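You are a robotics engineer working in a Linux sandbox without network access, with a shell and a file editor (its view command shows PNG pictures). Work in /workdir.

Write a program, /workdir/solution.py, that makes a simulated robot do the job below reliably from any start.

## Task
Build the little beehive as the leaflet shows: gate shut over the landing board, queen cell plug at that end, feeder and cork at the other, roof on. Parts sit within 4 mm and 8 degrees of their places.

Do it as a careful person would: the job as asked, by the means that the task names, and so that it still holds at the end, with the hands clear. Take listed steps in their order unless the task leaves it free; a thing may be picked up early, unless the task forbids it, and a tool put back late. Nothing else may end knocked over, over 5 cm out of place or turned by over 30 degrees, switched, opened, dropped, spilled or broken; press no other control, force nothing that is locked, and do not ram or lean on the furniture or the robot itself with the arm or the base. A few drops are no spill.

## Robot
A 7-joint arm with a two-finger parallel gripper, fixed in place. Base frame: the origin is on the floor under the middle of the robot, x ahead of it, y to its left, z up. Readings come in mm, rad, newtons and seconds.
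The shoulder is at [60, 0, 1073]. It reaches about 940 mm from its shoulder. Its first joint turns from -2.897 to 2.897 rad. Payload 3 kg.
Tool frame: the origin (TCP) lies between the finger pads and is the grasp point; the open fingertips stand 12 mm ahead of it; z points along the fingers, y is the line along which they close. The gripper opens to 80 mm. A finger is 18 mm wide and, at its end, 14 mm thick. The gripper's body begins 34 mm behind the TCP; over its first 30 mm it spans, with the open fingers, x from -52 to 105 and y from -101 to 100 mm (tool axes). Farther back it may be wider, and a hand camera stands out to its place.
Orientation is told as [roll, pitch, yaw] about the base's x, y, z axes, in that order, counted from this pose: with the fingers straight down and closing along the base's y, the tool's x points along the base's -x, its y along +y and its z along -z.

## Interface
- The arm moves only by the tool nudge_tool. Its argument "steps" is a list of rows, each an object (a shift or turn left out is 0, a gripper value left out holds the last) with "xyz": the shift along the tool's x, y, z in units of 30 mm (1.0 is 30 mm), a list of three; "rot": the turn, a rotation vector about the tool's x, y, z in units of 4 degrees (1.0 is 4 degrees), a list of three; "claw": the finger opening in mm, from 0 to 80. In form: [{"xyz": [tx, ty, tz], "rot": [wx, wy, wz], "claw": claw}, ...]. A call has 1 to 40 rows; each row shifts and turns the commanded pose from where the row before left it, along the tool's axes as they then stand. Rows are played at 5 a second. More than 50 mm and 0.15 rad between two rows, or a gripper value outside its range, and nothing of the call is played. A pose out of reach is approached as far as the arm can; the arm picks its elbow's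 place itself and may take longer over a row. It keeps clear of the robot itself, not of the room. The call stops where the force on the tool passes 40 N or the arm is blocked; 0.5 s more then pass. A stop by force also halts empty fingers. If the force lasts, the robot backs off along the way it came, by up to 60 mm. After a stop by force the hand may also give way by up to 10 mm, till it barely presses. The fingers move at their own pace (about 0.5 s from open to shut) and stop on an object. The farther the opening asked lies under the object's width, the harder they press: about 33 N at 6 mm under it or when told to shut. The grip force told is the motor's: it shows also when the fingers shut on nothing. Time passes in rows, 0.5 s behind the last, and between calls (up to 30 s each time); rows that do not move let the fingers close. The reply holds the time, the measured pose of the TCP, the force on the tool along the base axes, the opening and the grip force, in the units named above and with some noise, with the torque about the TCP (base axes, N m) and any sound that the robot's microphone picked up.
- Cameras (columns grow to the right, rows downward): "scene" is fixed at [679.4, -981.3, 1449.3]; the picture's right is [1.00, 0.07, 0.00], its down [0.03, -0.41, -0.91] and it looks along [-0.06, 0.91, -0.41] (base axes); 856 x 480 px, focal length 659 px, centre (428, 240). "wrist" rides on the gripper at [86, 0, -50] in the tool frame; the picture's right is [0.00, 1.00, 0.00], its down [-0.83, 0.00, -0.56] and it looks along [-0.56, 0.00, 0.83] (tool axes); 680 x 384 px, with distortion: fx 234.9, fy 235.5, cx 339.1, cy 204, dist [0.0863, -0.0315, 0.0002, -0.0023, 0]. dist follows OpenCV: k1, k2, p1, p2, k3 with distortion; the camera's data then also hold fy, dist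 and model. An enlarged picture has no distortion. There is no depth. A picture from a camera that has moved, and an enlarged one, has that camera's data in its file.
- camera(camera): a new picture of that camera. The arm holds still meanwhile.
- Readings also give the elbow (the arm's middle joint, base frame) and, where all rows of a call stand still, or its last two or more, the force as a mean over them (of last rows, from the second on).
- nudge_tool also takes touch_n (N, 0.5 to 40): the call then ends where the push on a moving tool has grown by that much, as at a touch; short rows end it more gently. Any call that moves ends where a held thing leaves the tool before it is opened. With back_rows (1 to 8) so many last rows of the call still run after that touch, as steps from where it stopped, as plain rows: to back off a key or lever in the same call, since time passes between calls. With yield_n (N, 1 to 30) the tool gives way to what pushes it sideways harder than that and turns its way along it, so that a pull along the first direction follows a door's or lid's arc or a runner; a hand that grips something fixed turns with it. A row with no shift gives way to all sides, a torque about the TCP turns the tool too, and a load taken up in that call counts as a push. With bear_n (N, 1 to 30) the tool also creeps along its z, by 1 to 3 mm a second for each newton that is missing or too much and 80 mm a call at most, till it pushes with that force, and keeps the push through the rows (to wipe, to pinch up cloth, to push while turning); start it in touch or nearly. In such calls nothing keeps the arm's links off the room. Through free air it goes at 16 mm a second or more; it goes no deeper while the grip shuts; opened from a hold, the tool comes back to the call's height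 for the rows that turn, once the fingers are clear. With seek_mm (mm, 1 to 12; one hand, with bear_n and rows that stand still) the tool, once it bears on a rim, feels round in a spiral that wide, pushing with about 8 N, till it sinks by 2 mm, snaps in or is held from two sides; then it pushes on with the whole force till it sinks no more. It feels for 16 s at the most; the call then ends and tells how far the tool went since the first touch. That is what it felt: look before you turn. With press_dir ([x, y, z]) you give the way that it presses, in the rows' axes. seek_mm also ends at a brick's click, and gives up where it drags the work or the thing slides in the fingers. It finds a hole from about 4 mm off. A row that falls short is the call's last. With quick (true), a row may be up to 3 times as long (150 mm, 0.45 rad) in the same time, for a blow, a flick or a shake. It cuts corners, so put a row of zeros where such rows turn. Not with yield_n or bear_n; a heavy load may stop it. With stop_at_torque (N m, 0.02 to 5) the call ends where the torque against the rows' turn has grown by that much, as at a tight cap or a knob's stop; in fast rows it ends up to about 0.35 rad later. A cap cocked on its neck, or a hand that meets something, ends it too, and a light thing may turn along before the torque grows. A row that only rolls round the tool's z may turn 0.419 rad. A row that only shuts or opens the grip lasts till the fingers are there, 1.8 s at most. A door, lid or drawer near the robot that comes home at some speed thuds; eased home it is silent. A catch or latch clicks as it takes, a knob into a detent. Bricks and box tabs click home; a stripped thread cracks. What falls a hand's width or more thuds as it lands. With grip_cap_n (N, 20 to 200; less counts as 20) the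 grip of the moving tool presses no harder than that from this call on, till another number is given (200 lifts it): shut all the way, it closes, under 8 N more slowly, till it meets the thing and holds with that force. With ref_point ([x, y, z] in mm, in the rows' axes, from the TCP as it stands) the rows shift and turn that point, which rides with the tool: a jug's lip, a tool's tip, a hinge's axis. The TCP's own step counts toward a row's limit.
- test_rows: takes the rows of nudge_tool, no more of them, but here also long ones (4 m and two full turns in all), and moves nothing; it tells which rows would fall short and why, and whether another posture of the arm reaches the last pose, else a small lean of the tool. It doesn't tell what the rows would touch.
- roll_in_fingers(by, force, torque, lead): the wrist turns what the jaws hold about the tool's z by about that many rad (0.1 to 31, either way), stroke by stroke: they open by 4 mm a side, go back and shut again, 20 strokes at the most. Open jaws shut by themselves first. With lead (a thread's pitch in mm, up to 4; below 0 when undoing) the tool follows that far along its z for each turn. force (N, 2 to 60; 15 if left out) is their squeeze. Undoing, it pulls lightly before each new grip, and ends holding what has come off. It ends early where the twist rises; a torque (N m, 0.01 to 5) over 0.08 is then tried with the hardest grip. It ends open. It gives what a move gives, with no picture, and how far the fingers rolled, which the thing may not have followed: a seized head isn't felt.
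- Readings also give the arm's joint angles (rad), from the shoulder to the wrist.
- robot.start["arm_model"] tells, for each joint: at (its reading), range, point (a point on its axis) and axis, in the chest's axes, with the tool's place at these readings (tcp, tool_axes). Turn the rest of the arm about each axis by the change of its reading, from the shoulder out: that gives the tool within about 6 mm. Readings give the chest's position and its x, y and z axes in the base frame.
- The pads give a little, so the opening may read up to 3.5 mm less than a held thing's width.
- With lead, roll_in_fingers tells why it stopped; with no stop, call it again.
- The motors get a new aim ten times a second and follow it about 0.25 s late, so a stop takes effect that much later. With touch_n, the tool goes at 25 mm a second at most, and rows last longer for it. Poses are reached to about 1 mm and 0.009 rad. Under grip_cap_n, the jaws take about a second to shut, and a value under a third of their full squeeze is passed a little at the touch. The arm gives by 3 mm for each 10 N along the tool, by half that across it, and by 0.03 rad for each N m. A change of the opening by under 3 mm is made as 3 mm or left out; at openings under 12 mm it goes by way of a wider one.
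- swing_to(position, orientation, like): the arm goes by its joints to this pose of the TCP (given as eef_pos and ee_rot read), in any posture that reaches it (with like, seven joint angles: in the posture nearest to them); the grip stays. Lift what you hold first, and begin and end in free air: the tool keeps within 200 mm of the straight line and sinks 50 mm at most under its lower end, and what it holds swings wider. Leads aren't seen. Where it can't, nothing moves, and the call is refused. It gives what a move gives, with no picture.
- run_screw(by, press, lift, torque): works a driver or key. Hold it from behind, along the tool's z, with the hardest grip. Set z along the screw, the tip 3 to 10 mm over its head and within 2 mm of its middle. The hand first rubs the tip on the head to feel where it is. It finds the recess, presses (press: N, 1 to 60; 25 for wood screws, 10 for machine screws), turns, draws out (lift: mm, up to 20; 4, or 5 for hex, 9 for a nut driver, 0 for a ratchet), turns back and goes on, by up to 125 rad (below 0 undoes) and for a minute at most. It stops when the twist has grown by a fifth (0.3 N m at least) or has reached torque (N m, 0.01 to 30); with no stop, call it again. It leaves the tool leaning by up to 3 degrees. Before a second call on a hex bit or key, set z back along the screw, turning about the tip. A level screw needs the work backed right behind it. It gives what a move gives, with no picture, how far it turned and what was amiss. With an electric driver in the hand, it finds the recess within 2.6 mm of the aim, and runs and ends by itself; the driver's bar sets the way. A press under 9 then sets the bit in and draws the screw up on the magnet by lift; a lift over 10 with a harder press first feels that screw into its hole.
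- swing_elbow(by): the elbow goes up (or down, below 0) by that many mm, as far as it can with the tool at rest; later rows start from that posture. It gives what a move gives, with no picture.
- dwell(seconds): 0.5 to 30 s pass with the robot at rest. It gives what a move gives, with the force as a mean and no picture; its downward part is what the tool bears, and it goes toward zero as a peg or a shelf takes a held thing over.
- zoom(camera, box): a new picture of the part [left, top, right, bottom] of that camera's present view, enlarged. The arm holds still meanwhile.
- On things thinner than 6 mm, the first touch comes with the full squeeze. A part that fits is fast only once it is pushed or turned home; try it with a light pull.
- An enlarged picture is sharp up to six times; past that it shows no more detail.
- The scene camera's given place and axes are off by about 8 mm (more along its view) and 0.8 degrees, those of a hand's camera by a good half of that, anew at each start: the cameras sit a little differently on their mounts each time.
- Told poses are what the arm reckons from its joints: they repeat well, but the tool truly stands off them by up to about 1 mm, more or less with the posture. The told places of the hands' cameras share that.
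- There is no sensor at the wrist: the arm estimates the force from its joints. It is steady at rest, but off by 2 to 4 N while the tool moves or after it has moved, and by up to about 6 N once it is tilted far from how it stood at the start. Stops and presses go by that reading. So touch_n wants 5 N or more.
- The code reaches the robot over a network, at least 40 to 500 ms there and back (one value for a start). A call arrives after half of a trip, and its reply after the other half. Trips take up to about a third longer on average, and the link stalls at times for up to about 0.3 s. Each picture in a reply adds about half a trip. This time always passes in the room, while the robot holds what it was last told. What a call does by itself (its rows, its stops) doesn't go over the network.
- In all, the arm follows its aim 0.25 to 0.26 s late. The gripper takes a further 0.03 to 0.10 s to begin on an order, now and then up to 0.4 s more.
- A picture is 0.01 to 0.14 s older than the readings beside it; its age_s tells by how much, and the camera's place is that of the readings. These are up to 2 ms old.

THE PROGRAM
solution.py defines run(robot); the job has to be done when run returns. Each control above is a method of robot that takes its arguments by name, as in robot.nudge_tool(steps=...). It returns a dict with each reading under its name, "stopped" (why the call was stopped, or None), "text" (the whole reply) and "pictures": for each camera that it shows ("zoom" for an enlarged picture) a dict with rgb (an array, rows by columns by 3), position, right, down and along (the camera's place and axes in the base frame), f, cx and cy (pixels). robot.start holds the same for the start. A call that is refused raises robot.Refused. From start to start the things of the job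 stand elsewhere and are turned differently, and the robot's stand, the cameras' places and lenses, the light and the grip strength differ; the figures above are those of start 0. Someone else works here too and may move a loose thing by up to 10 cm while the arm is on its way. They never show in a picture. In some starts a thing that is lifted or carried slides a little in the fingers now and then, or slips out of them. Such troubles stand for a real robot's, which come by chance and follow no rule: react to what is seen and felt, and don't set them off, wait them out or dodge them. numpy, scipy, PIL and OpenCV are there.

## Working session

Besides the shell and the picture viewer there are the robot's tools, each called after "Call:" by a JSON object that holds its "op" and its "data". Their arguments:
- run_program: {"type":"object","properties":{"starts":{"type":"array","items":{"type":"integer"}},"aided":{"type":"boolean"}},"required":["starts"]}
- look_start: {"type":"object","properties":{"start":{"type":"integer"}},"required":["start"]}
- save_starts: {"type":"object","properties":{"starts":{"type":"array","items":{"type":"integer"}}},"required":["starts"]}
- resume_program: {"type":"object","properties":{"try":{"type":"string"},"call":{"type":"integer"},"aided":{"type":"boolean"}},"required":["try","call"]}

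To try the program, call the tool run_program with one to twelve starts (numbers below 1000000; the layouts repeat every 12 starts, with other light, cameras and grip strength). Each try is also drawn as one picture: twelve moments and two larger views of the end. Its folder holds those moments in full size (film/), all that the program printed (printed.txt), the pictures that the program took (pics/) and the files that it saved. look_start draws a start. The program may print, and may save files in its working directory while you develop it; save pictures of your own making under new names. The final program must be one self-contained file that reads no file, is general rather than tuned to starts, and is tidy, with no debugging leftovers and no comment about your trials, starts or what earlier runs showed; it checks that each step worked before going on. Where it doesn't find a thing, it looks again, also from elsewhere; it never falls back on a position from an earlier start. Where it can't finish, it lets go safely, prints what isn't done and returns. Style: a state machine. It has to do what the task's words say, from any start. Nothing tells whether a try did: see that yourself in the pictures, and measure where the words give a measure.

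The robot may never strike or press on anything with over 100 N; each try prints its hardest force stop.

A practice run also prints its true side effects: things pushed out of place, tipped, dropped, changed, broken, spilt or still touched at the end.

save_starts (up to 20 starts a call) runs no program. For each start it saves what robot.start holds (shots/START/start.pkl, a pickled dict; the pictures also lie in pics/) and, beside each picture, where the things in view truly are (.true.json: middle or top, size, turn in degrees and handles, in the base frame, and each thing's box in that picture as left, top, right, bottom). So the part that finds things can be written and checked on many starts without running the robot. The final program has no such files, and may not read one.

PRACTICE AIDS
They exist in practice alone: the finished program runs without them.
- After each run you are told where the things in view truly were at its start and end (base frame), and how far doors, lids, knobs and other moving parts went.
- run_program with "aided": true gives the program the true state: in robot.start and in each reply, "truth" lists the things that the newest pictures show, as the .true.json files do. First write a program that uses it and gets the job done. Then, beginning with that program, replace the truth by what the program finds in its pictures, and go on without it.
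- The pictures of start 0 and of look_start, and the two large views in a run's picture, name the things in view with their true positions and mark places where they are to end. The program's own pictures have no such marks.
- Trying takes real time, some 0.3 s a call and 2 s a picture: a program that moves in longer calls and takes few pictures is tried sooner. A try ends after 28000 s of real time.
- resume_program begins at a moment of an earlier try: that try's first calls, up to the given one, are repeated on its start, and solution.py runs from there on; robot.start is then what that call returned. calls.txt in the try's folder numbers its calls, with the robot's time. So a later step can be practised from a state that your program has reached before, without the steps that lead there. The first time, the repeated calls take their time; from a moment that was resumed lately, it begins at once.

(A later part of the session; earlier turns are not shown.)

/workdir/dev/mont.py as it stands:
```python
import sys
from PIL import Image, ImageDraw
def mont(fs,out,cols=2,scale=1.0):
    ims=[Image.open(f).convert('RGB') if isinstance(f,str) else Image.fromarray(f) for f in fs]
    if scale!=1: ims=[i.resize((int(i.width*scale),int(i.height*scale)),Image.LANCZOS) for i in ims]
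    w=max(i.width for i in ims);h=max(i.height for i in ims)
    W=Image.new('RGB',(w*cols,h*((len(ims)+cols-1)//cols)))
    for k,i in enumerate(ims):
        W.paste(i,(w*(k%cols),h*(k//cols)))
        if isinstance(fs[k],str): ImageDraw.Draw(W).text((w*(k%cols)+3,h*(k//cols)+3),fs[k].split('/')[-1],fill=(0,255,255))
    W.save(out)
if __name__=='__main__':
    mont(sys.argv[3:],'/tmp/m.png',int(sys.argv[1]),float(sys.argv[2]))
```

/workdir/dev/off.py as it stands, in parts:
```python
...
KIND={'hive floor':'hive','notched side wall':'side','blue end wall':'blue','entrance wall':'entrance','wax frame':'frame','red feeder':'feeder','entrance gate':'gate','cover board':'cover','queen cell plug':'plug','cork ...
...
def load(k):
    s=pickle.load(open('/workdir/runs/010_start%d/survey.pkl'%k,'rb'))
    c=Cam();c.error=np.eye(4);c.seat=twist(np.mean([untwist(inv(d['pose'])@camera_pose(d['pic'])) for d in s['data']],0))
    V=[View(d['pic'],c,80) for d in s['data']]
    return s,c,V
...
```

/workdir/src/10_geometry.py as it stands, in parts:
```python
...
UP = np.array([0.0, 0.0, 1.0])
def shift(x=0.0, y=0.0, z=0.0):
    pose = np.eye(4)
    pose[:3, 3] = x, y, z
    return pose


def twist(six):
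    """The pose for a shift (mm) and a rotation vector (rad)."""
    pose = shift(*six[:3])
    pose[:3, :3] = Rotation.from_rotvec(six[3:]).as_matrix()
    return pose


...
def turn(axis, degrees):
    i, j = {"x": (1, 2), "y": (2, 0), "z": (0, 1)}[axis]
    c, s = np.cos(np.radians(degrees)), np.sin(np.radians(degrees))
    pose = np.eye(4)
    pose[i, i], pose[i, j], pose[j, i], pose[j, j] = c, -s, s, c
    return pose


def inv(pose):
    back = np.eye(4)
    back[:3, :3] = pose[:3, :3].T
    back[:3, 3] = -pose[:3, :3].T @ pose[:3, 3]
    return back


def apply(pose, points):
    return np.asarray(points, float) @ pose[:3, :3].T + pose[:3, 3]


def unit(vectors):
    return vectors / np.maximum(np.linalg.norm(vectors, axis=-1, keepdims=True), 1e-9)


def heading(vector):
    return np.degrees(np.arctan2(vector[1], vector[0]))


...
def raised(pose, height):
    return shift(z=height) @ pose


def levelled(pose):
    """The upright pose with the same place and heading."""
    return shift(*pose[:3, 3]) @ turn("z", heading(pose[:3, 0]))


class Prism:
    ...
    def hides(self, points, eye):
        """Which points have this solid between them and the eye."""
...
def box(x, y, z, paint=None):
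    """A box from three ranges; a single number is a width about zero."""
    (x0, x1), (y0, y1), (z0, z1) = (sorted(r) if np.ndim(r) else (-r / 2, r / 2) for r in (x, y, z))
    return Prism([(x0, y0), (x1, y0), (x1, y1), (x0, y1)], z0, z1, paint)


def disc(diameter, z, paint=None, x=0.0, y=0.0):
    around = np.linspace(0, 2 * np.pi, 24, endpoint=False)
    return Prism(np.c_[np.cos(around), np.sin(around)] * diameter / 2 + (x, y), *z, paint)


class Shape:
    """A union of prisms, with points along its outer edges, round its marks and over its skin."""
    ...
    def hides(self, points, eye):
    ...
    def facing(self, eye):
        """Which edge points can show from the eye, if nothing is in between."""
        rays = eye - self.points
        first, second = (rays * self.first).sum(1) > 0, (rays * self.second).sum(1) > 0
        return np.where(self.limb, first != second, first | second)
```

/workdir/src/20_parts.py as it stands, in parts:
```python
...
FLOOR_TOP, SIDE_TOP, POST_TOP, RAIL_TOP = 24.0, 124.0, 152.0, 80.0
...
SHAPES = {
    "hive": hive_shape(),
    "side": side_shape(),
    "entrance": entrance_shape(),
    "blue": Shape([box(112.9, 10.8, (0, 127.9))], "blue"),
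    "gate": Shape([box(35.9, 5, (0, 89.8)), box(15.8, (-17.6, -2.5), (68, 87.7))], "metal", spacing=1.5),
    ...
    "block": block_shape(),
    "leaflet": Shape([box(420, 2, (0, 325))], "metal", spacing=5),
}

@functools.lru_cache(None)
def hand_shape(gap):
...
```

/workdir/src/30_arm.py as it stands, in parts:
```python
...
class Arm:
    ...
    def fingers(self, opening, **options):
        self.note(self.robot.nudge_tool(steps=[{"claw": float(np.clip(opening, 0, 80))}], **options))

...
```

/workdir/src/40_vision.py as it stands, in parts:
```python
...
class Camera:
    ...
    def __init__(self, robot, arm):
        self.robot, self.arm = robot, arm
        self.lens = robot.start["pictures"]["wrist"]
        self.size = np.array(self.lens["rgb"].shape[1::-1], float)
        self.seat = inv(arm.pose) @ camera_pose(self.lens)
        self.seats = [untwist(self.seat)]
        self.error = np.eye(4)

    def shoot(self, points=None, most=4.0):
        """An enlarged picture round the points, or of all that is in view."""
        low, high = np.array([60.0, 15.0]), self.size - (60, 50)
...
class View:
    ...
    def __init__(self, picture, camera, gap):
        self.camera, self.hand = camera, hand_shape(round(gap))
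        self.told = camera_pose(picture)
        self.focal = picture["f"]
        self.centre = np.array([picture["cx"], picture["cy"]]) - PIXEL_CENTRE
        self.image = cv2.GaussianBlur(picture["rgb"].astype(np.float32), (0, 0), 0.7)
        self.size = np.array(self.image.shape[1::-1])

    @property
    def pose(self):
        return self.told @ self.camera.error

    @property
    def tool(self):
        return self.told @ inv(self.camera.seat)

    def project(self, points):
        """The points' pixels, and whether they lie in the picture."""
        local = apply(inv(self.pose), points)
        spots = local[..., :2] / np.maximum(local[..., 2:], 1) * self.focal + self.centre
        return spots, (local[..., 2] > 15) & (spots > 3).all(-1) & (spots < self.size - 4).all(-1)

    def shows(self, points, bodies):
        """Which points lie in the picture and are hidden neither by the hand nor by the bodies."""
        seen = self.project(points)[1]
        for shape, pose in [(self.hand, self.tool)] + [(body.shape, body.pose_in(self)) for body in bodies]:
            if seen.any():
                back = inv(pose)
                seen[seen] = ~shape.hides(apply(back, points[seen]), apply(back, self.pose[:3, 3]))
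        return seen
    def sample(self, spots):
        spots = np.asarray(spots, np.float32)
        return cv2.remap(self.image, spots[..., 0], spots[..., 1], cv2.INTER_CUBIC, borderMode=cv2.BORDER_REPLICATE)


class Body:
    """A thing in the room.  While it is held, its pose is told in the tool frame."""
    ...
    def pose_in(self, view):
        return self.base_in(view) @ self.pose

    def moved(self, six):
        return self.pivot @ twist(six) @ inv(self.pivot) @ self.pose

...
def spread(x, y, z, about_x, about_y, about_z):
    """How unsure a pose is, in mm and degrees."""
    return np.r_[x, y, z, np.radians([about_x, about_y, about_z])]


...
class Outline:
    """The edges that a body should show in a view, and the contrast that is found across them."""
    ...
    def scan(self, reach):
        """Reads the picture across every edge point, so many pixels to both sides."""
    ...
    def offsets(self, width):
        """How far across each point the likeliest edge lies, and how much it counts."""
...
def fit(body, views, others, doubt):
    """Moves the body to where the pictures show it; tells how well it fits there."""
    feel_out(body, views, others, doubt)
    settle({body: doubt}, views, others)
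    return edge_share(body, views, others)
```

```bash
cd /workdir && python3 - <<'E'
p=open('src/20_parts.py').read()
p=p[:p.index('@functools.lru_cache(None)')]
p+='''def finger_solids(gap, margin=0.0):
    steps = ((0, 14.4, -6, 12, 18), (8, 19, -12, -6, 19), (11, 22, -18, -12, 20), (11, 25.5, -34, -18, 22))
    return [box(width + 2 * margin, np.multiply((gap / 2 + inner - margin, gap / 2 + outer + margin), a),
                (back - margin, front + margin))
            for a in SIGNS for inner, outer, back, front, width in steps]


@functools.lru_cache(None)
def hand_shape(gap):
    """The gripper in the tool frame, with its camera and the wrist behind it."""
    solids = [box(38, 202, (-64, -34)), box(58, 204, (-115, -64)), box((-53, -29), 26, (-81, -43)),
              box((70, 106), 26, (-84, -49)), box((28, 70), 12, (-100, -68)), disc(104, (-260, -115))]
    return Shape(solids + finger_solids(gap), spacing=4)


@functools.lru_cache(None)
def blind_shape(gap):
    """What the gripper hides from its own camera."""
    return Shape([box(42, 204, (-64, -32))] + finger_solids(gap, 1.5), spacing=20)
'''
open('src/20_parts.py','w').write(p)
E
sed -i 's/camera, hand_shape(round(gap))/camera, blind_shape(round(gap))/' src/40_vision.py; python3 /tmp/a.py
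```

```text
12 [0.82 0.82 0.82 0.84 0.77 0.8  0.83 0.8 ] 
   [-2.26  0.19 -8.13 -0.25  0.21  0.27] [-2.42 -0.07 -7.18 -0.29  0.24  0.22] 738.63 [-2.4   0.13 -7.43 -0.26  0.25  0.21] 738.91 
   bias [-0.94  0.81 -0.45] [0.33 0.23 0.6 ] hiv 0.80 sid 0.69 sid 0.66 blu 0.70 ent 0.72 fra 0.66 fra 0.64 fra 0.67 fee 0.69 cov 0.80 cov 0.80 cor 0.75 roo 0.82 8.0
13 [0.78 0.83 0.8  0.81 0.71 0.77 0.78 0.75] 
   [-4.33 -0.6   0.94  0.78  0.77  0.05] [-3.95 -0.86  0.61  0.71  0.66  0.04] 738.82 [-3.78 -0.91  0.78  0.67  0.61  0.03] 738.71 
   bias [ 0.35 -1.02 -0.87] [0.49 0.5  0.81] hiv 0.78 sid 0.63 sid 0.62 blu 0.69 ent 0.72 fra 0.66 fra 0.65 fra 0.59 fee 0.59 cov 0.73 cov 0.79 cor 0.69 roo 0.79 7.1
14 [0.82 0.85 0.82 0.82 0.75 0.77 0.84 0.81] 
   [ 0.4   1.93 -5.63  0.29 -0.31 -0.83] [-0.07  1.74 -5.69  0.2  -0.19 -0.77] 737.4 [ 0.05  1.94 -5.25  0.28 -0.22 -0.8 ] 737.0 
   bias [-0.88  0.37 -2.25] [0.41 0.35 0.7 ] hiv 0.79 sid 0.66 sid 0.66 blu 0.66 ent 0.79 fra 0.67 fra 0.63 fra 0.64 fee 0.70 cov 0.78 cov 0.81 cor 0.67 roo 0.86 7.2
15 [0.7  0.87 0.84 0.83 0.76 0.79 0.82 0.72] 
   [  5.1    1.9  -14.06  -0.    -0.5   -0.07] [  4.24   2.46 -13.69   0.13  -0.26   0.05] 738.1 [  4.18   2.4  -13.33   0.13  -0.25   0.04] 737.73 
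   bias [ 0.45 -0.87 -2.04] [0.36 0.41 0.39] hiv 0.81 sid 0.68 sid 0.66 blu 0.71 ent 0.74 fra 0.70 fra 0.68 fra 0.67 fee 0.70 cov 0.80 cov 0.80 cor 0.78 roo 0.86 7.9
16 [0.83 0.85 0.86 0.85 0.82 0.86 0.83 0.85] 
   [ 1.12  1.94 -0.31  0.53 -0.11 -0.2 ] [ 0.59  1.71  0.18  0.44  0.03 -0.17] 738.7 [ 0.61  1.76  0.58  0.49  0.03 -0.17] 738.31 
   bias [-1.4  -0.54 -1.34] [0.35 0.21 0.44] hiv 0.82 sid 0.71 sid 0.66 blu 0.70 ent 0.78 fra 0.71 fra 0.68 fra 0.67 fee 0.70 cov 0.80 cov 0.82 cor 0.74 roo 0.86 6.9
17 [0.82 0.84 0.82 0.8  0.77 0.84 0.84 0.81] 
   [-1.12  0.29  2.04 -0.26 -0.43 -0.3 ] [-1.92  0.32  2.1  -0.26 -0.21 -0.23] 737.06 [-1.8   0.19  2.23 -0.29 -0.25 -0.26] 736.9 
   bias [-0.5  -0.26 -2.55] [0.36 0.49 0.74] hiv 0.80 sid 0.69 sid 0.65 blu 0.70 ent 0.76 fra 0.67 fra 0.65 fra 0.65 fee 0.69 cov 0.74 cov 0.71 cor 0.69 roo 0.84 8.0
18 [0.81 0.82 0.81 0.81 0.77 0.8  0.86 0.79] 
   [-0.99  1.25 -9.71  0.3   0.39 -0.23] [-1.35  1.02 -9.45  0.25  0.47 -0.19] 738.89 [-1.3   0.72 -9.32  0.16  0.46 -0.18] 738.75 
   bias [ 1.21  0.21 -0.94] [0.31 0.46 0.65] hiv 0.80 sid 0.64 sid 0.62 blu 0.67 ent 0.75 fra 0.69 fra 0.65 fra 0.61 fee 0.65 cov 0.78 cov 0.79 cor 0.71 roo 0.85 7.5
19 [0.86 0.88 0.87 0.82 0.82 0.84 0.84 0.86] 
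   [3.8  0.38 1.93 0.33 0.22 0.23] [3.56 0.22 2.11 0.28 0.3  0.22] 736.99 [3.67 0.22 2.07 0.27 0.27 0.22] 737.04 
   bias [ 0.9  -0.46 -2.41] [0.41 0.26 0.52] hiv 0.84 sid 0.73 sid 0.70 blu 0.68 ent 0.79 fra 0.72 fra 0.71 fra 0.71 fee 0.70 cov 0.84 cov 0.83 cor 0.76 roo 0.89 7.9
20 [0.62 0.83 0.84 0.84 0.81 0.77 0.8  0.8 ] 
   [ -1.95  -1.42 -13.45  -0.77   0.61   0.52] [ -2.    -1.24 -11.97  -0.65   0.61   0.41] 738.46 [ -1.9   -1.43 -11.53  -0.68   0.57   0.39] 738.08 
   bias [-0.21 -1.5  -1.49] [0.49 0.35 0.46] hiv 0.81 sid 0.71 sid 0.67 blu 0.73 ent 0.76 fra 0.67 fra 0.69 fra 0.66 fee 0.69 cov 0.79 cov 0.81 cor 0.76 roo 0.83 7.2
21 [0.85 0.86 0.85 0.82 0.75 0.83 0.88 0.75] 
   [ 2.63 -3.69 11.38 -0.03 -0.19  0.18] [ 3.51 -4.02  9.37 -0.27 -0.42  0.27] 737.8 [ 3.58 -4.11  9.93 -0.26 -0.46  0.26] 737.23 
   bias [-0.54 -0.21 -2.62] [0.39 0.5  0.46] hiv 0.82 sid 0.68 sid 0.64 blu 0.70 ent 0.79 fra 0.71 fra 0.72 fra 0.67 fee 0.73 cov 0.77 cov 0.81 cor 0.71 roo 0.87 7.1
22 [0.84 0.85 0.85 0.83 0.85 0.86 0.85 0.84] 
   [ 2.59  1.91 -3.03 -0.88 -0.31  0.51] [ 2.71  2.25 -2.76 -0.77 -0.35  0.47] 737.8 [ 2.67  2.1  -2.65 -0.81 -0.33  0.45] 737.66 
   bias [ 0.14 -0.55 -2.01] [0.44 0.51 0.64] hiv 0.83 sid 0.70 sid 0.68 blu 0.71 ent 0.76 fra 0.70 fra 0.71 fra 0.69 fee 0.69 cov 0.83 cov 0.86 cor 0.66 roo 0.87 7.3
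23 [0.76 0.8  0.77 0.75 0.71 0.72 0.78 0.72] 
   [-0.22 -5.82  3.07  0.26  0.51  0.11] [-0.8  -5.97  3.85  0.26  0.67  0.09] 737.92 [-0.57 -5.88  3.9   0.28  0.61  0.1 ] 737.89 
   bias [ 0.18 -0.49 -1.71] [0.29 0.35 0.59] hiv 0.74 sid 0.59 sid 0.53 blu 0.65 ent 0.68 fra 0.59 fra 0.57 fra 0.53 fee 0.61 cov 0.70 cov 0.71 cor 0.63 roo 0.78 6.6
```

```bash
cd /workdir && cat > /tmp/b.py <<'E'
exec(open('/workdir/dev/off.py').read())
from scipy.optimize import least_squares
F=pickle.load(open('dev/fits.pkl','rb'))
for k in range(12,24):
    s,c,V=load(k);c.error=F[k][0];B=[Body(*b) for b in F[k][1]]
    use=[b for b in B if b.kind in('hive','roof','cover','blue','entrance')]
    obs=[]
    for j,b in enumerate(use):
        for i,v in enumerate(V):
            o=Outline(b,v,B)
            if len(o.points)<20: continue
            o.scan(4);off,w=o.offsets(1.0);m=(w>.6)&(abs(off)<1.5);m[::2]=False
            obs.append((j,i,o.points[m],o.start[m]+off[m,None]*o.across[m],o.across[m]))
    def run(freef,frees,freec,jit):
        n=len(use);nv=len(V)
        def res(x):
            E=c.error@twist(x[:6]*[1,1,1,.01,.01,.01]);r=[]
            P=[b.pose@twist([*x[10+4*j:13+4*j],0,0,x[13+4*j]*.01]) for j,b in enumerate(use)]
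            J=x[10+4*n:].reshape(-1,3)*jit
            for j,i,p,m,a in obs:
                v=V[i];L=apply(inv(shift(*J[i])@v.told@E)@P[j],p*(1+x[7]*.001*frees))
                r.append(((L[:,:2]/L[:,2:]*v.focal*(1+x[6]*.001*freef)+v.centre+x[8:10]*freec*v.focal/235-m)*a).sum(1))
            return np.concatenate(r+[x[6:10]*.01,x[10+4*n:]*1.])
        r=least_squares(res,np.zeros(10+4*n+3*nv),loss='soft_l1',f_scale=.3,max_nfev=6)
        x=r.x;return '%.3f z %.1f f %.1f s %.1f c %.2f %.2f'%(np.sqrt(np.mean(r.fun**2)),use[0].pose[2,3]+x[12],x[6],x[7],x[8],x[9])
    print(k,run(0,0,0,0),'|',run(1,1,0,0),'|',run(1,1,1,.15))
E
timeout 550 python3 /tmp/b.py
```

```text
12 0.421 z 738.8 f -0.0 s -0.0 c -0.00 -0.00 | 0.400 z 740.5 f 0.1 s -2.7 c -0.00 0.00 | 0.384 z 740.9 f -1.1 s -2.7 c -0.02 -0.01
13 0.399 z 738.8 f -0.0 s -0.0 c -0.00 0.00 | 0.397 z 739.1 f -0.4 s -0.6 c -0.00 0.00 | 0.387 z 739.5 f -1.1 s -1.1 c 0.15 -0.13
14 0.403 z 737.0 f -0.0 s 0.0 c -0.00 0.00 | 0.395 z 738.1 f 0.9 s -1.7 c -0.00 -0.00 | 0.374 z 737.5 f -0.2 s -1.9 c -0.07 -0.10
15 0.401 z 737.9 f 0.0 s 0.0 c 0.00 0.00 | 0.392 z 738.9 f 0.7 s -1.8 c -0.00 -0.00 | 0.386 z 739.1 f 0.5 s -2.3 c 0.09 0.38
16 0.391 z 738.2 f 0.0 s -0.0 c 0.00 -0.00 | 0.371 z 740.3 f 2.0 s -2.7 c -0.00 -0.00 | 0.360 z 739.7 f 0.4 s -3.2 c 0.13 0.21
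17 0.408 z 736.9 f -0.0 s -0.0 c -0.00 -0.00 | 0.406 z 737.4 f -1.7 s -0.7 c -0.00 -0.00 | 0.387 z 738.1 f -0.3 s -1.6 c 0.07 0.06
18 0.408 z 738.8 f -0.0 s 0.0 c 0.00 -0.00 | 0.403 z 739.6 f -1.5 s -1.2 c -0.00 0.00 | 0.392 z 739.9 f -0.2 s -1.1 c 0.12 0.17
19 0.384 z 737.0 f 0.0 s 0.0 c 0.00 -0.00 | 0.374 z 738.1 f -0.8 s -1.9 c -0.00 -0.00 | 0.368 z 738.6 f -0.2 s -2.4 c 0.01 0.09
20 0.408 z 738.3 f -0.0 s -0.0 c -0.00 0.00 | 0.393 z 739.2 f -1.2 s -2.3 c -0.00 -0.00 | 0.389 z 739.3 f -0.5 s -2.4 c 0.15 -0.02
21 0.379 z 737.3 f -0.0 s -0.0 c -0.00 0.00 | 0.377 z 737.8 f -0.7 s -0.7 c -0.00 -0.00 | 0.360 z 739.6 f -0.3 s -1.7 c 0.12 0.10
22 0.380 z 737.8 f 0.0 s 0.0 c 0.00 -0.00 | 0.375 z 738.6 f -1.2 s -1.4 c -0.00 -0.00 | 0.368 z 738.8 f -0.5 s -1.8 c 0.12 0.03
23 0.468 z 737.7 f -0.0 s -0.0 c -0.00 -0.00 | 0.467 z 738.1 f 0.1 s -0.6 c -0.00 -0.00 | 0.449 z 738.4 f 0.5 s -0.9 c 0.04 -0.12
```

```bash
cd /workdir && cat > /tmp/b.py <<'E'
exec(open('/workdir/dev/off.py').read())
F=pickle.load(open('dev/fits.pkl','rb'))
import collections
A=collections.defaultdict(list)
def feat(rgb):
    l=np.log(rgb+4);return np.stack([l[...,0]-l[...,1],l[...,1]-l[...,2],l.mean(-1)],-1)
for k in range(12,24):
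    s,c,V=load(k);c.error=F[k][0];B=[Body(*b) for b in F[k][1]]
    H=B[[b.kind for b in B].index('hive')]
    g=np.stack(np.meshgrid(np.arange(-400,400,10.),np.arange(-400,400,10.),[740]),-1).reshape(-1,3)+[*H.pose[:2,3],0]
    g=g[np.hypot(g[:,0]-60,g[:,1])>520]
    T=[]
    for v in V:
        m=v.shows(g,B);T.append(np.median(feat(v.sample(v.project(g[m])[0][None])[0]),0))
    T=np.array(T);t=np.median(T,0)
    print(k,'table',t,T.std(0),'all',np.median(np.concatenate([feat(v.image[::8,::8]).reshape(-1,3) for v in V]),0), 'finger',np.median([feat(v.image[360:375,140:160].mean((0,1))) for v in V],0))
    for v,tv in zip(V,T):
        for b in B:
            sh=b.shape;P=apply(b.pose,sh.skin);N=sh.normals@b.pose[:3,:3].T
            m=(unit(v.pose[:3,3]-P)*N).sum(1)>.3
            m[m]=v.shows(P[m],B)
            if m.sum()<3: continue
            f=feat(v.sample(v.project(P[m])[0][None])[0])
            for p in set(sh.paints[m]):
                for up in(0,1):
                    q=(sh.paints[m]==p)&((N[m,2]>.5)==up)
                    if q.sum()>2: A[p,up].append(np.r_[np.median(f[q],0),np.median(f[q],0)-t])
for p in sorted(A):
    a=np.array(A[p]);print(p,len(a),'abs',np.median(a[:,:3],0),(np.quantile(a[:,:3],.9,0)-np.quantile(a[:,:3],.1,0))/2.56,'rel',np.median(a[:,3:],0),(np.quantile(a[:,3:],.9,0)-np.quantile(a[:,3:],.1,0))/2.56)
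E
timeout 550 python3 /tmp/b.py
```

```text
12 table [0.36 0.48 4.23] [0.01 0.03 0.1 ] all [0.32 0.41 4.43] finger [0.08 0.06 4.89]
13 table [0.39 0.48 4.4 ] [0.07 0.06 0.06] all [0.37 0.45 4.48] finger [0.11 0.11 4.76]
14 table [0.29 0.41 4.6 ] [0.08 0.05 0.08] all [0.3 0.4 4.7] finger [-0.    0.03  5.12]
15 table [0.32 0.41 4.48] [0.04 0.03 0.08] all [0.3  0.39 4.6 ] finger [-0.01  0.03  4.79]
16 table [0.43 0.47 4.71] [0.03 0.03 0.05] all [0.39 0.45 4.78] finger [0.11 0.08 5.18]
17 table [0.34 0.38 4.53] [0.08 0.05 0.07] all [0.32 0.36 4.59] finger [0.02 0.   5.07]
18 table [0.32 0.46 4.49] [0.01 0.02 0.04] all [0.3  0.41 4.65] finger [-0.01  0.02  5.14]
19 table [0.34 0.46 4.85] [0.07 0.05 0.09] all [0.29 0.44 4.94] finger [0.04 0.08 4.9 ]
20 table [0.31 0.39 4.48] [0.04 0.05 0.09] all [0.3  0.37 4.59] finger [0.04 0.03 5.  ]
21 table [0.32 0.42 4.52] [0.04 0.03 0.06] all [0.3  0.37 4.62] finger [ 0.02 -0.    4.29]
22 table [0.37 0.45 4.54] [0.02 0.03 0.09] all [0.32 0.39 4.67] finger [0.04 0.04 4.93]
23 table [0.35 0.43 4.51] [0.01 0.03 0.07] all [0.33 0.39 4.64] finger [0.08 0.06 5.06]
(np.str_('blue'), 0) 123 abs [-0.29 -0.21  4.31] [0.05 0.04 0.19] rel [-0.63 -0.64 -0.22] [0.04 0.03 0.1 ]
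(np.str_('blue'), 1) 106 abs [-0.33 -0.26  4.61] [0.04 0.04 0.16] rel [-0.67 -0.69  0.07] [0.02 0.03 0.1 ]
(np.str_('cork'), 0) 69 abs [0.3  0.5  4.51] [0.05 0.06 0.16] rel [-0.03  0.06 -0.02] [0.04 0.06 0.16]
(np.str_('cork'), 1) 72 abs [0.23 0.39 5.01] [0.03 0.03 0.11] rel [-0.12 -0.04  0.47] [0.02 0.03 0.1 ]
(np.str_('green'), 0) 217 abs [-0.25  0.32  4.18] [0.06 0.04 0.24] rel [-0.59 -0.11 -0.35] [0.04 0.04 0.19]
(np.str_('green'), 1) 235 abs [-0.33  0.25  4.55] [0.04 0.04 0.15] rel [-0.67 -0.18  0.02] [0.02 0.03 0.1 ]
(np.str_('metal'), 0) 143 abs [0.26 0.28 4.34] [0.06 0.13 0.31] rel [-0.07 -0.17 -0.19] [0.03 0.12 0.25]
(np.str_('metal'), 1) 152 abs [0.06 0.1  4.8 ] [0.05 0.04 0.25] rel [-0.28 -0.34  0.25] [0.03 0.04 0.18]
(np.str_('oak'), 0) 190 abs [0.47 0.79 3.81] [0.07 0.13 0.25] rel [ 0.13  0.34 -0.74] [0.06 0.13 0.23]
(np.str_('oak'), 1) 243 abs [0.31 0.53 4.79] [0.04 0.05 0.15] rel [-0.03  0.1   0.26] [0.02 0.04 0.1 ]
(np.str_('pine'), 0) 371 abs [0.25 0.43 4.45] [0.06 0.08 0.27] rel [-0.09 -0.01 -0.07] [0.04 0.08 0.23]
(np.str_('pine'), 1) 370 abs [0.17 0.35 4.97] [0.03 0.03 0.2 ] rel [-0.17 -0.08  0.44] [0.02 0.03 0.11]
(np.str_('red'), 0) 88 abs [1.1  0.5  3.74] [0.06 0.07 0.25] rel [ 0.76  0.06 -0.8 ] [0.05 0.05 0.15]
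(np.str_('red'), 1) 75 abs [0.89 0.3  4.18] [0.07 0.04 0.18] rel [ 0.56 -0.14 -0.32] [0.05 0.04 0.09]
(np.str_('rust'), 0) 111 abs [0.88 0.49 3.71] [0.12 0.09 0.29] rel [ 0.53  0.05 -0.84] [0.1  0.08 0.23]
(np.str_('teak'), 0) 75 abs [0.46 0.53 3.68] [0.07 0.1  0.25] rel [ 0.13  0.11 -0.86] [0.05 0.09 0.2 ]
(np.str_('teak'), 1) 68 abs [0.45 0.5  4.31] [0.04 0.05 0.21] rel [ 0.11  0.07 -0.21] [0.02 0.04 0.08]
(np.str_('wax'), 0) 81 abs [0.26 0.92 4.32] [0.03 0.06 0.19] rel [-0.08  0.48 -0.21] [0.02 0.06 0.1 ]
(np.str_('yellow'), 0) 93 abs [0.33 1.31 4.26] [0.05 0.13 0.36] rel [-0.01  0.86 -0.25] [0.03 0.14 0.32]
(np.str_('yellow'), 1) 200 abs [0.23 1.07 4.79] [0.04 0.1  0.23] rel [-0.11  0.64  0.25] [0.04 0.1  0.15]
```

```bash
cd /workdir
python3 - <<'E'
v=open('/workdir/src/40_vision.py').read()
v=v.replace('''        self.error = np.eye(4)

''','''        self.error = np.eye(4)
        self.table_tone = np.zeros(3)

''',1)
open('/workdir/src/40_vision.py','w').write(v)
p=open('/workdir/src/20_parts.py').read()
p=p.replace('Shape([box(420, 2, (0, 325))], "metal", spacing=5)','Shape([box(420, 2, (0, 297))], "metal", spacing=5)')
p=p.replace('''def finger_solids(''','''def laid(kind, axis="x", degrees=0):
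    """The pose of a thing that is tipped over like this and rests on the plane z = 0."""
    return raised(turn(axis, degrees), -apply(turn(axis, degrees), SHAPES[kind].points)[:, 2].min())


RESTS = {kind: [np.eye(4)] for kind in SHAPES}
RESTS.update(gate=[laid("gate", "x", 77.5), laid("gate", "x", 100), laid("gate", "x", -90), np.eye(4)],
             plug=[laid("plug", "x", 90)],
             cork=[shift(z=30)],
             leaflet=[laid("leaflet", "x", -27)])


def finger_solids(''')
open('/workdir/src/20_parts.py','w').write(p)
E
cat > src/50_search.py <<'E'

# ---------------------------------------------------------------- searching the table

CELL, LAYER = 2.5, 6.0

# Tones of upward faces relative to the table's (redness, yellowness, brightness) and how much they vary.
PAINTS = {
    "pine": ((-0.10, -0.01, 0.44), (0.05, 0.07, 0.25)),
    "oak": ((0.01, 0.14, 0.26), (0.05, 0.08, 0.2)),
    "teak": ((0.08, 0.04, -0.21), (0.08, 0.1, 0.3)),
    "cork": ((-0.05, 0.03, 0.47), (0.05, 0.07, 0.25)),
    "metal": ((-0.22, -0.29, 0.45), (0.09, 0.11, 0.7)),
    "green": ((-0.66, -0.17, 0.02), (0.17, 0.15, 0.6)),
    "blue": ((-0.66, -0.68, 0.07), (0.17, 0.17, 0.6)),
    "red": ((0.56, -0.14, -0.32), (0.2, 0.15, 0.6)),
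    "rust": ((0.42, -0.08, -0.3), (0.2, 0.15, 0.6)),
    "yellow": ((-0.06, 0.72, 0.25), (0.1, 0.25, 0.6)),
    "wax": ((-0.1, 0.45, 0.3), (0.1, 0.2, 0.5)),
}


def tone(rgb):
    """Redness and yellowness, largely free of shading, and brightness."""
    red, green, blue = np.moveaxis(np.log(np.maximum(rgb, 0) + 4), -1, 0)
    light = (red + green + blue) / 3
    return np.stack([red - green + 0.15 * light, green - blue + 0.15 * light, light], -1)


def likeness(tones, paint):
    middle, width = np.float32(PAINTS[paint])
    return np.exp(-0.5 * (((tones - middle) / width) ** 2).sum(-1))


def paint_share(body, views, others):
    """How much of the body's skin has the right colour in the pictures."""
    found = []
    for view in views:
        pose = body.pose_in(view)
        points, normals = apply(pose, body.shape.skin), body.shape.normals @ pose[:3, :3].T
        seen = (unit(view.pose[:3, 3] - points) * normals).sum(1) > 0.25
        seen[seen] = view.shows(points[seen], {body, *others})
        if seen.any():
            tones = tone(view.sample(view.project(points[seen])[0][None])[0]) - view.camera.table_tone
            tones[:, 2] += 0.5 * (1 - normals[seen, 2])
            found += [likeness(tones[body.shape.paints[seen] == paint], paint) for paint in set(body.shape.paints)]
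    return float(np.concatenate(found).mean()) if found else 0.0


@functools.lru_cache(None)
def stencil(kind, way):
    """Points on the edges and on the skin of a resting thing that show from straight above."""
    shape, rest = SHAPES[kind], RESTS[kind][way]
    eye = apply(inv(rest), 5000 * UP)
    edges = shape.facing(eye) & ~shape.hides(shape.points, eye) & (abs(shape.tangents @ rest[2, :3]) < 0.95)
    skin = (shape.normals @ rest[2, :3] > 0.4) & ~shape.hides(shape.skin, eye)
    picks = []
    for shown, points, count in ((edges, shape.points, 70), (skin, shape.skin, 50)):
        shown = np.flatnonzero(shown & (apply(rest, points)[:, 2] < POST_TOP + 5))
        picks.append(np.random.default_rng(0).permutation(shown)[:count])
    centre = shift(*-apply(rest, shape.middle)[:2]) @ rest
    return (centre, apply(centre, shape.points[picks[0]]), shape.tangents[picks[0]] @ rest[:3, :3].T,
            apply(centre, shape.skin[picks[1]]), shape.paints[picks[1]])


class Chart:
    """What several views show on level planes over a square of the table."""

    def __init__(self, views, middle, half, table):
        self.views, self.table = views, table
        self.corner, self.count = np.array(middle[:2]) - half, int(2 * half / CELL)
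        self.layers, self.maps = {}, {}

    def warp(self, view, image, height):
        plane = inv(view.pose) @ shift(*self.corner, self.table + height)
        lens = np.array([[view.focal, 0, view.centre[0]], [0, view.focal, view.centre[1]], [0, 0, 1]])
        matrix = lens @ (plane[:3, [0, 1, 3]] * (CELL, CELL, 1))
        return cv2.warpPerspective(image, matrix, (self.count, self.count), flags=cv2.INTER_LINEAR | cv2.WARP_INVERSE_MAP)

    def mean(self, level, draw):
        """The mean over the views of what draw makes of each."""
        if level not in self.layers:
            masks = [self.warp(view, view.mask, level * LAYER) > 0.99 for view in self.views]
            self.layers[level] = masks, np.sum(masks, axis=0, dtype=np.float32) + 0.3
        masks, count = self.layers[level]
        return sum(draw(view) * mask for view, mask in zip(self.views, masks)) / count

    def painted(self, level, paint):
        if (level, paint) not in self.maps:
            self.maps[level, paint] = self.mean(level, lambda view: self.warp(view, view.painted(paint), level * LAYER))
        return self.maps[level, paint]

    def edges(self, level):
        """The strength of edges, as two maps for the cosine and the sine of twice their normal's heading."""
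        def draw(view):
            flat = self.warp(view, view.tones, level * LAYER)
            dx, dy = (cv2.Sobel(flat, -1, *order, scale=0.125) for order in ((1, 0), (0, 1)))
            xx, yy, xy = (cv2.transform(a * b, np.ones((1, 3))) for a, b in ((dx, dx), (dy, dy), (dx, dy)))
            return np.array([xx - yy, 2 * xy]) / (xx + yy + 0.05 ** 2)

        if (level, "edges") not in self.maps:
            self.maps[level, "edges"] = [cv2.GaussianBlur(part, (0, 0), 0.8) for part in self.mean(level, draw)]
        return self.maps[level, "edges"]

    def add(self, total, image, offset, weight):
        x, y = np.round(offset[:2] / CELL).astype(int)
        if max(abs(x), abs(y)) < self.count:
            rows, columns = (slice(max(0, -k), self.count - max(0, k)) for k in (y, x))
            total[rows, columns] += np.float32(weight) * image[rows.start + y:rows.stop + y, columns.start + x:columns.stop + x]

    def candidates(self, kind, way, count):
        """The likeliest poses of a thing that rests in this way."""
        centre, edges, tangents, skin, paints = stencil(kind, way)
        best, best_yaw = np.full((2, self.count, self.count), -9, np.float32)
        steps = int(np.clip(np.linalg.norm(edges[:, :2], axis=1).max() * 0.8, 24, 90))
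        for yaw in np.arange(steps) * 360 / steps:
            total = np.zeros_like(best)
            for point, tangent in zip(apply(turn("z", yaw), edges), tangents):
                double = np.radians(2 * (heading(tangent) + yaw + 90))
                for image, weight in zip(self.edges(round(point[2] / LAYER)), (np.cos(double), np.sin(double))):
                    self.add(total, image, point, weight / len(edges))
            for point, paint in zip(apply(turn("z", yaw), skin), paints):
                self.add(total, self.painted(round(point[2] / LAYER), paint), point, 0.7 / len(skin))
            best_yaw[total > best], best = yaw, np.maximum(best, total)
        for _ in range(count):
            y, x = np.unravel_index(best.argmax(), best.shape)
            yield best[y, x], shift(*self.corner + np.array([x, y]) * CELL, self.table) @ turn("z", best_yaw[y, x]) @ centre
            cv2.circle(best, (int(x), int(y)), 8, -9, -1)
E
python3 - <<'E'
v=open('/workdir/src/40_vision.py').read()
v=v.replace('''        self.size = np.array(self.image.shape[1::-1])

''','''        self.size = np.array(self.image.shape[1::-1])
        self.paintings = {}

    @functools.cached_property
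    def tones(self):
        """The picture's tones, about as sharp as a chart can hold."""
        return tone(cv2.GaussianBlur(self.image, (0, 0), self.focal / 500))

    @functools.cached_property
    def mask(self):
        """One where the picture shows the room, zero on the fingers."""
        mask = np.ones(self.image.shape[:2], np.float32)
        for solid in self.hand.solids[1:]:
            corners = [(x, y, z) for x, y in solid.outline for z in (solid.bottom, solid.top)]
            cv2.fillConvexPoly(mask, cv2.convexHull(self.project(apply(self.tool, corners))[0].astype(np.int32)), 0)
        return mask

    def painted(self, paint):
        if paint not in self.paintings:
            self.paintings[paint] = likeness(self.tones - np.float32(self.camera.table_tone), paint)
        return self.paintings[paint]

''',1)
open('/workdir/src/40_vision.py','w').write(v)
E
cat > /tmp/a.py <<'E'
exec(open('/workdir/dev/off.py').read())
F=pickle.load(open('dev/fits.pkl','rb'))
for k in map(int,sys.argv[1:]):
    t0=time.time();s,c,V=load(k)
    p0=s['data'][6]['pose'][:3,3];mid=heading(p0-[60,0,0]);middle=apply(shift(60)@turn('z',mid),[650,0,0])
    g=np.array([apply(shift(60)@turn('z',mid+b),[r,0,740]) for b in range(-30,31,2) for r in range(520,860,20)])
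    c.table_tone=np.median(np.concatenate([tone(v.sample(v.project(g[v.shows(g,[])])[0][None])[0]) for v in V[:9] if v.shows(g,[]).any()]),0)
    ch=Chart(V[:9],middle,560,740)
    tr={}
    for t in s['truth']: tr.setdefault(KIND[t['name']],[]).append(np.array(t['centre']))
    print('start',k,c.table_tone)
    def show(kind):
        for way in range(len(RESTS[kind])):
            t0=time.time();o=''
            for sc,p in ch.candidates(kind,way,4):
                d=min([np.linalg.norm((Body(kind,p).middle-x)[:2]) for x in tr.get(kind,[])]+[999])
                o+=' %.2f(%3d)'%(sc,d)
            print('  %-9s'%kind,way,o,round(time.time()-t0,1))
    show('hive')
    c.error=F[k][0];ch=Chart(V[:9],middle,560,738)
    for kind in SHAPES: show(kind)
E
python3 /tmp/a.py 12 17
```

```text
start 12 [0.95 1.1  4.21]
  hive      0  0.59(  1) 0.48( 30) 0.38( 23) 0.37( 19) 2.9
  hive      0  0.69(  1) 0.61( 28) 0.42( 24) 0.37( 18) 2.5
  side      0  0.81(  2) 0.81(  1) 0.64( 30) 0.64( 28) 1.4
  entrance  0  0.91(  2) 0.76( 18) 0.74( 21) 0.66( 39) 1.5
  blue      0  1.21(  2) 0.98( 19) 0.96( 22) 0.78( 41) 1.1
  gate      0  0.87(378) 0.85(267) 0.84(395) 0.81(258) 1.4
  gate      1  0.88(531) 0.87(  4) 0.85(251) 0.83(262) 1.2
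  gate      2  0.76(386) 0.75(413) 0.75(386) 0.74(410) 0.9
  gate      3  0.81(403) 0.78(419) 0.77(402) 0.74(410) 0.5
  frame     0  0.86(  1) 0.85(  1) 0.84(  3) 0.75( 24) 1.5
  feeder    0  0.86(  0) 0.71( 26) 0.68( 19) 0.56(277) 1.5
  cover     0  0.85(  1) 0.72(  2) 0.55( 22) 0.51( 20) 1.8
  plug      0  0.43(  3) 0.40(318) 0.39(331) 0.37(347) 0.7
  cork      0  0.55(  2) 0.55(359) 0.51(401) 0.50(377) 0.6
  roof      0  1.11(  2) 0.77( 23) 0.77( 19) 0.74(313) 2.4
  stand     0  0.74(999) 0.67(999) 0.66(999) 0.66(999) 0.6
  block     0  0.60(999) 0.59(999) 0.55(999) 0.54(999) 1.3
  leaflet   0  0.89( 25) 0.81(160) 0.70(164) 0.67( 39) 3.4
start 17 [0.93 1.05 4.52]
  hive      0  0.64(  4) 0.52( 27) 0.35( 33) 0.33( 30) 2.8
  hive      0  0.66(  1) 0.54( 29) 0.37( 33) 0.36( 22) 2.7
  side      0  0.77(  1) 0.76(  4) 0.60( 28) 0.60( 29) 1.3
  entrance  0  0.87(  3) 0.72( 18) 0.72( 22) 0.61( 37) 1.5
  blue      0  1.19(  0) 0.94( 21) 0.93( 21) 0.75( 42) 1.0
  gate      0  1.01(  0) 0.85(239) 0.84(255) 0.82(287) 1.4
  gate      1  0.89(247) 0.83(275) 0.82(307) 0.79(315) 1.3
  gate      2  0.80(  0) 0.73(250) 0.72(287) 0.71(260) 1.0
  gate      3  0.74(282) 0.73(429) 0.68(302) 0.65(503) 0.5
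  frame     0  0.75(  1) 0.75(  0) 0.72(  2) 0.68( 20) 1.5
  feeder    0  0.93(  1) 0.77( 20) 0.76( 24) 0.59(146) 1.5
  cover     0  0.68(  1) 0.60(  3) 0.47( 32) 0.44( 22) 1.8
  plug      0  0.49(243) 0.47(305) 0.41(  3) 0.40(273) 0.7
  cork      0  0.54(424) 0.54(441) 0.53(390) 0.53(429) 0.6
  roof      0  1.19(  3) 0.92( 24) 0.79( 22) 0.77( 18) 2.4
  stand     0  0.64(999) 0.59(999) 0.57(999) 0.57(999) 0.5
  block     0  0.63(999) 0.41(999) 0.38(999) 0.37(999) 1.2
  leaflet   0  0.84( 24) 0.61(337) 0.61(573) 0.59(565) 3.3
```

```bash
cd /workdir && python3 - <<'E'
v=open('/workdir/src/40_vision.py').read()
a=v.index('    @functools.cached_property\n    def mask');b=v.index('    def painted')
v=v[:a]+'''    def mask(self, bodies):
        """One where the picture shows neither the fingers nor the bodies, else zero."""
        mask = np.ones(self.image.shape[:2], np.float32)
        for shape, pose in [(self.hand, self.tool)] + [(body.shape, body.pose_in(self)) for body in bodies]:
            for solid in shape.solids:
                corners = apply(pose, [(x, y, z) for x, y in solid.outline for z in (solid.bottom, solid.top)])
                if apply(inv(self.pose), corners)[:, 2].min() > 5:
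                    cv2.fillConvexPoly(mask, cv2.convexHull(self.project(corners)[0].astype(np.int32)), 0)
        return mask

'''+v[b:]
open('/workdir/src/40_vision.py','w').write(v)
s=open('/workdir/src/50_search.py').read()
s=s.replace('''    """What several views show on level planes over a square of the table."""

    def __init__(self, views, middle, half, table):
        self.views, self.table = views, table
''','''    """What several views show on level planes over a square of the table, but for the known bodies."""

    def __init__(self, views, known, middle, half, table):
        self.views, self.table = views, table
        self.masks = [view.mask(known) for view in views]
''')
s=s.replace("masks = [self.warp(view, view.mask, level * LAYER) > 0.99 for view in self.views]","masks = [self.warp(view, mask, level * LAYER) > 0.99 for view, mask in zip(self.views, self.masks)]")
s+='''

def best_views(body, views, others, count):
    """The views that show most of the body."""
    points = apply(body.pose, body.shape.points[::5])
    worth = [view.shows(points, others).mean() * view.focal / np.linalg.norm(view.pose[:3, 3] - body.middle)
             for view in views]
    return [views[k] for k in np.argsort(worth)[::-1][:count] if worth[k] > 0.1 * max(worth)]


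def search(kind, chart, others, count=1):
    """The things of this kind that fit the chart's views best, each with its merit."""
    tried = []
    for way in range(len(RESTS[kind])):
        for _, pose in chart.candidates(kind, way, count + 2):
            for flip in (0, 180) if kind in ONE_SIDED else (0,):
                body = Body(kind, pose)
                body.pose = body.moved([0, 0, 0, 0, 0, np.radians(flip)])
                views = best_views(body, chart.views, others, 4)
                edges = fit(body, views, others, spread(3, 3, 1.5, *[LEANS.get(kind, 0.1)] * 2, 4))
                tried.append((edges + 0.5 * paint_share(body, views, others), body))
    found = []
    for merit, body in sorted(tried, key=lambda pair: -pair[0]):
        if all(np.linalg.norm(body.middle - other.middle) > 40 for _, other in found):
            found.append((merit, body))
    return found[:count]
'''
open('/workdir/src/50_search.py','w').write(s)
p=open('/workdir/src/20_parts.py').read()
p=p.replace('''

def finger_solids(''','''ONE_SIDED = ("entrance", "gate")
LEANS = {"gate": 3, "plug": 3, "leaflet": 1, "side": 0.5, "entrance": 0.5, "blue": 0.5, "frame": 0.5}


def finger_solids(''',1)
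p=p.replace('''    "leaflet":''','''    "rack": Shape([box(92, 84, (0, 22))], "pine", spacing=4),
    "leaflet":''')
open('/workdir/src/20_parts.py','w').write(p)
E
cat > /tmp/a.py <<'E'
exec(open('/workdir/dev/off.py').read())
F=pickle.load(open('dev/fits.pkl','rb'))
for k in map(int,sys.argv[1:]):
    t0=time.time();s,c,V=load(k)
    p0=s['data'][6]['pose'][:3,3];mid=heading(p0-[60,0,0]);middle=apply(shift(60)@turn('z',mid),[650,0,0])
    g=np.array([apply(shift(60)@turn('z',mid+b),[r,0,740]) for b in range(-30,31,2) for r in range(520,860,20)])
    c.table_tone=np.median(np.concatenate([tone(v.sample(v.project(g[v.shows(g,[])])[0][None])[0]) for v in V[:9] if v.shows(g,[]).any()]),0)
    tr={}
    for t in s['truth']: tr.setdefault(KIND[t['name']],[]).append(np.array(t['centre']))
    c.error=F[k][0];B=[];o='%d'%k
    for group in (dict(hive=1,leaflet=1,roof=1,side=2,blue=1,entrance=1,frame=3,feeder=1),dict(cover=2,block=1),dict(stand=1,cork=1,plug=1,gate=1)):
        ch=Chart(V,[b for b in B if b.kind!='block'],middle,560,738.5)
        for kind,n in group.items():
            r=search(kind,ch,B,n+1);o+=' '+kind[:4]
            for i,(m,b) in enumerate(r):
                d=min([np.linalg.norm((b.middle-x)[:2]) for x in tr.get(kind,[])]+[999])
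                o+=(' %.2f'%m+('(%d)'%d if 2<d<999 else '')) if i<n else '/%.2f'%m
            for m,b in r[:n]:
                B.append(b)
                if kind in('side','blue','entrance','frame'): B.append(Body('rack',levelled(b.pose)))
    print(o,round(time.time()-t0),flush=True)
    pickle.dump([(b.kind,b.pose) for b in B],open('/tmp/found%d.pkl'%k,'wb'))
E
(python3 /tmp/a.py 12 13 14 15 16 17 > /tmp/o1 &  python3 /tmp/a.py 18 19 20 21 22 23 > /tmp/o2; wait); cat /tmp/o1 /tmp/o2
```

```text
12 hive 0.98 leaf 1.25(22)/0.74 roof 1.13 side 1.15 1.06 blue 1.09/0.53 entr 0.92/0.24 fram 0.94 0.90 0.86 feed 0.93/0.45 cove 0.99 0.92 bloc 0.80/0.37 stan 0.45/0.41 cork 0.92/0.29 plug 0.72(2)/0.27 gate 1.12(501)/1.10 50
13 hive 1.09 leaf 1.34(22)/1.08 roof 1.14 side 1.05 1.04 blue 1.07/0.58 entr 1.01 fram 1.00(2) 0.99 0.90 feed 0.91/0.42 cove 1.11 0.99 bloc 1.04 stan 0.91/0.43 cork 1.04/0.34 plug 0.76/0.35 gate 1.13/0.71 49
14 hive 0.93 leaf 1.25(21)/0.92 roof 1.21 side 1.11 1.06 blue 1.06/0.54 entr 1.07 fram 0.87 0.87 0.82 feed 0.93/0.57 cove 0.93 0.86 bloc 0.90 stan 0.88/0.42 cork 0.82/0.33 plug 0.65/0.36 gate 1.02/0.90 51
15 hive 1.00 leaf 1.27(22)/0.89 roof 1.24 side 1.07 1.05 blue 1.10/0.54 entr 1.02/0.44 fram 0.95 0.94 0.91 feed 0.94/0.55 cove 0.91 0.87 bloc 0.89/0.32 stan 0.94/0.50 cork 0.93/0.33 plug 0.73/0.45 gate 1.00/0.81 51
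16 hive 1.10 leaf 1.29(23)/0.74 roof 1.26 side 1.12 1.11 blue 1.07/0.50 entr 1.14 fram 1.03 1.00 1.00 feed 0.97/0.49 cove 1.12 1.10 bloc 1.03 stan 0.47 cork 1.07(2)/0.24 plug 0.80/0.41 gate 0.72/0.72 51
17 hive 0.92 leaf 1.16(22)/0.86 roof 1.20 side 1.06 1.05 blue 1.13 entr 1.04(8) fram 0.87 0.85 0.84 feed 0.94/0.51 cove 0.85 0.85 bloc 0.86/0.38 stan 0.81/0.41 cork 0.86/0.33 plug 0.39(882)/0.32 gate 1.00(542)/0.95 51
18 hive 1.07 leaf 1.30(22)/0.85 roof 1.28 side 1.08 0.98 blue 1.13/0.51 entr 1.12 fram 0.98 0.95 0.95 feed 0.94(2)/0.46 cove 1.08 1.07 bloc 0.95/0.44 stan 0.92/0.42 cork 0.96/0.36 plug 0.80/0.33 gate 1.17/0.91 50
19 hive 0.98 leaf 1.13(21)/0.85 roof 1.19 side 1.13 1.02 blue 1.01/0.48 entr 1.07/0.51 fram 0.95 0.90 0.89 feed 0.97/0.48 cove 0.94 0.94 bloc 0.96/0.47 stan 0.96/0.40 cork 0.93/0.24 plug 0.78/0.43 gate 1.11/0.86 50
20 hive 1.11 leaf 1.36(23)/0.96 roof 1.24(2) side 1.11 1.05 blue 1.12/0.53 entr 0.99 fram 1.05 1.00 0.99 feed 0.99/0.55 cove 1.13 1.09(2) bloc 1.06 stan 1.04/0.53 cork 1.09/0.32 plug 0.77/0.33 gate 1.16(2)/0.85 49
21 hive 1.16 leaf 1.28(23)/0.74 roof 1.29 side 1.13 1.10 blue 1.12/0.47 entr 1.12 fram 1.02 1.01 0.99 feed 1.06/0.60 cove 1.15 1.11 bloc 1.16 stan 0.98/0.51 cork 1.08/0.38 plug 0.86/0.52 gate 1.14(479)/1.05 51
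22 hive 0.98 leaf 1.26(21)/0.75 roof 1.22 side 1.06 1.06 blue 1.08/0.57 entr 1.03 fram 0.93 0.91 0.89 feed 0.97/0.60 cove 0.97 0.96 bloc 0.88/0.41 stan 0.91/0.42 cork 0.88/0.30 plug 0.73/0.36 gate 1.18/0.84 50
23 hive 1.03 leaf 1.34(22)/0.79 roof 1.21 side 0.96 0.96 blue 1.09/0.52 entr 1.05(9)/0.59 fram 0.93 0.90 0.88 feed 0.94/0.48 cove 1.02 0.93 bloc 0.87 stan 0.82/0.39 cork 0.89/0.32 plug 0.77(2)/0.25 gate 1.10/1.07 52
```

```bash
cd /workdir && cat > /tmp/b.py <<'E'
exec(open('/workdir/dev/off.py').read())
F=pickle.load(open('dev/fits.pkl','rb'));ims=[]
for k,vs in ((12,(1,7)),(16,(1,7)),(17,(1,3)),(21,(1,3))):
    s,c,V=load(k);c.error=F[k][0];B=[Body(*b) for b in pickle.load(open('/tmp/found%d.pkl'%k,'rb'))]
    print(k,[(b.kind,b.middle.round()) for b in B if b.kind in('gate','plug','stand')],[(t['name'],t['centre'],t['yaw'],t['tilt']) for t in s['truth'] if KIND[t['name']] in('gate','plug')])
    L=[b for b in B if b.kind=='leaflet'][0];print(L.pose[:3,2],L.pose[:3,3])
    ims+=[draw(V[i],B,2) for i in vs]
mont(ims,'/tmp/m.png',2,.66)
E
python3 /tmp/b.py
```

```text
12 [('stand', array([337., 678., 748.])), ('plug', array([623.,  77., 750.])), ('gate', array([940., 480., 740.]))] [('entrance gate', [546.0, 170.0, 758.0], 125.0, 101), ('queen cell plug', [624.0, 75.0, 750.0], 152.0, 90)]
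[0.38 0.32 0.87] [714.31 538.57 744.66]
16 [('stand', array([344., 671., 744.])), ('plug', array([576., 190., 749.])), ('gate', array([551., 142., 784.]))] [('entrance gate', [552.0, 142.0, 785.0], -45.0, 2), ('queen cell plug', [578.0, 189.0, 750.0], -175.0, 90)]
[0.41 0.29 0.87] [686.2  500.13 743.16]
17 [('stand', array([523., 183., 749.])), ('plug', array([795., 940., 748.])), ('gate', array([547., 747., 756.]))] [('entrance gate', [589.0, 206.0, 745.0], 115.0, 77), ('queen cell plug', [575.0, 85.0, 750.0], -136.0, 90)]
[0.34 0.36 0.87] [612.82 526.61 742.51]
21 [('stand', array([ 499., -191.,  749.])), ('plug', array([ 524., -280.,  748.])), ('gate', array([1034., -119.,  743.]))] [('entrance gate', [561.0, -196.0, 745.0], 130.0, 77), ('queen cell plug', [523.0, -280.0, 750.0], 121.0, 90)]
[0.49 0.09 0.87] [856.99  46.03 742.36]
```

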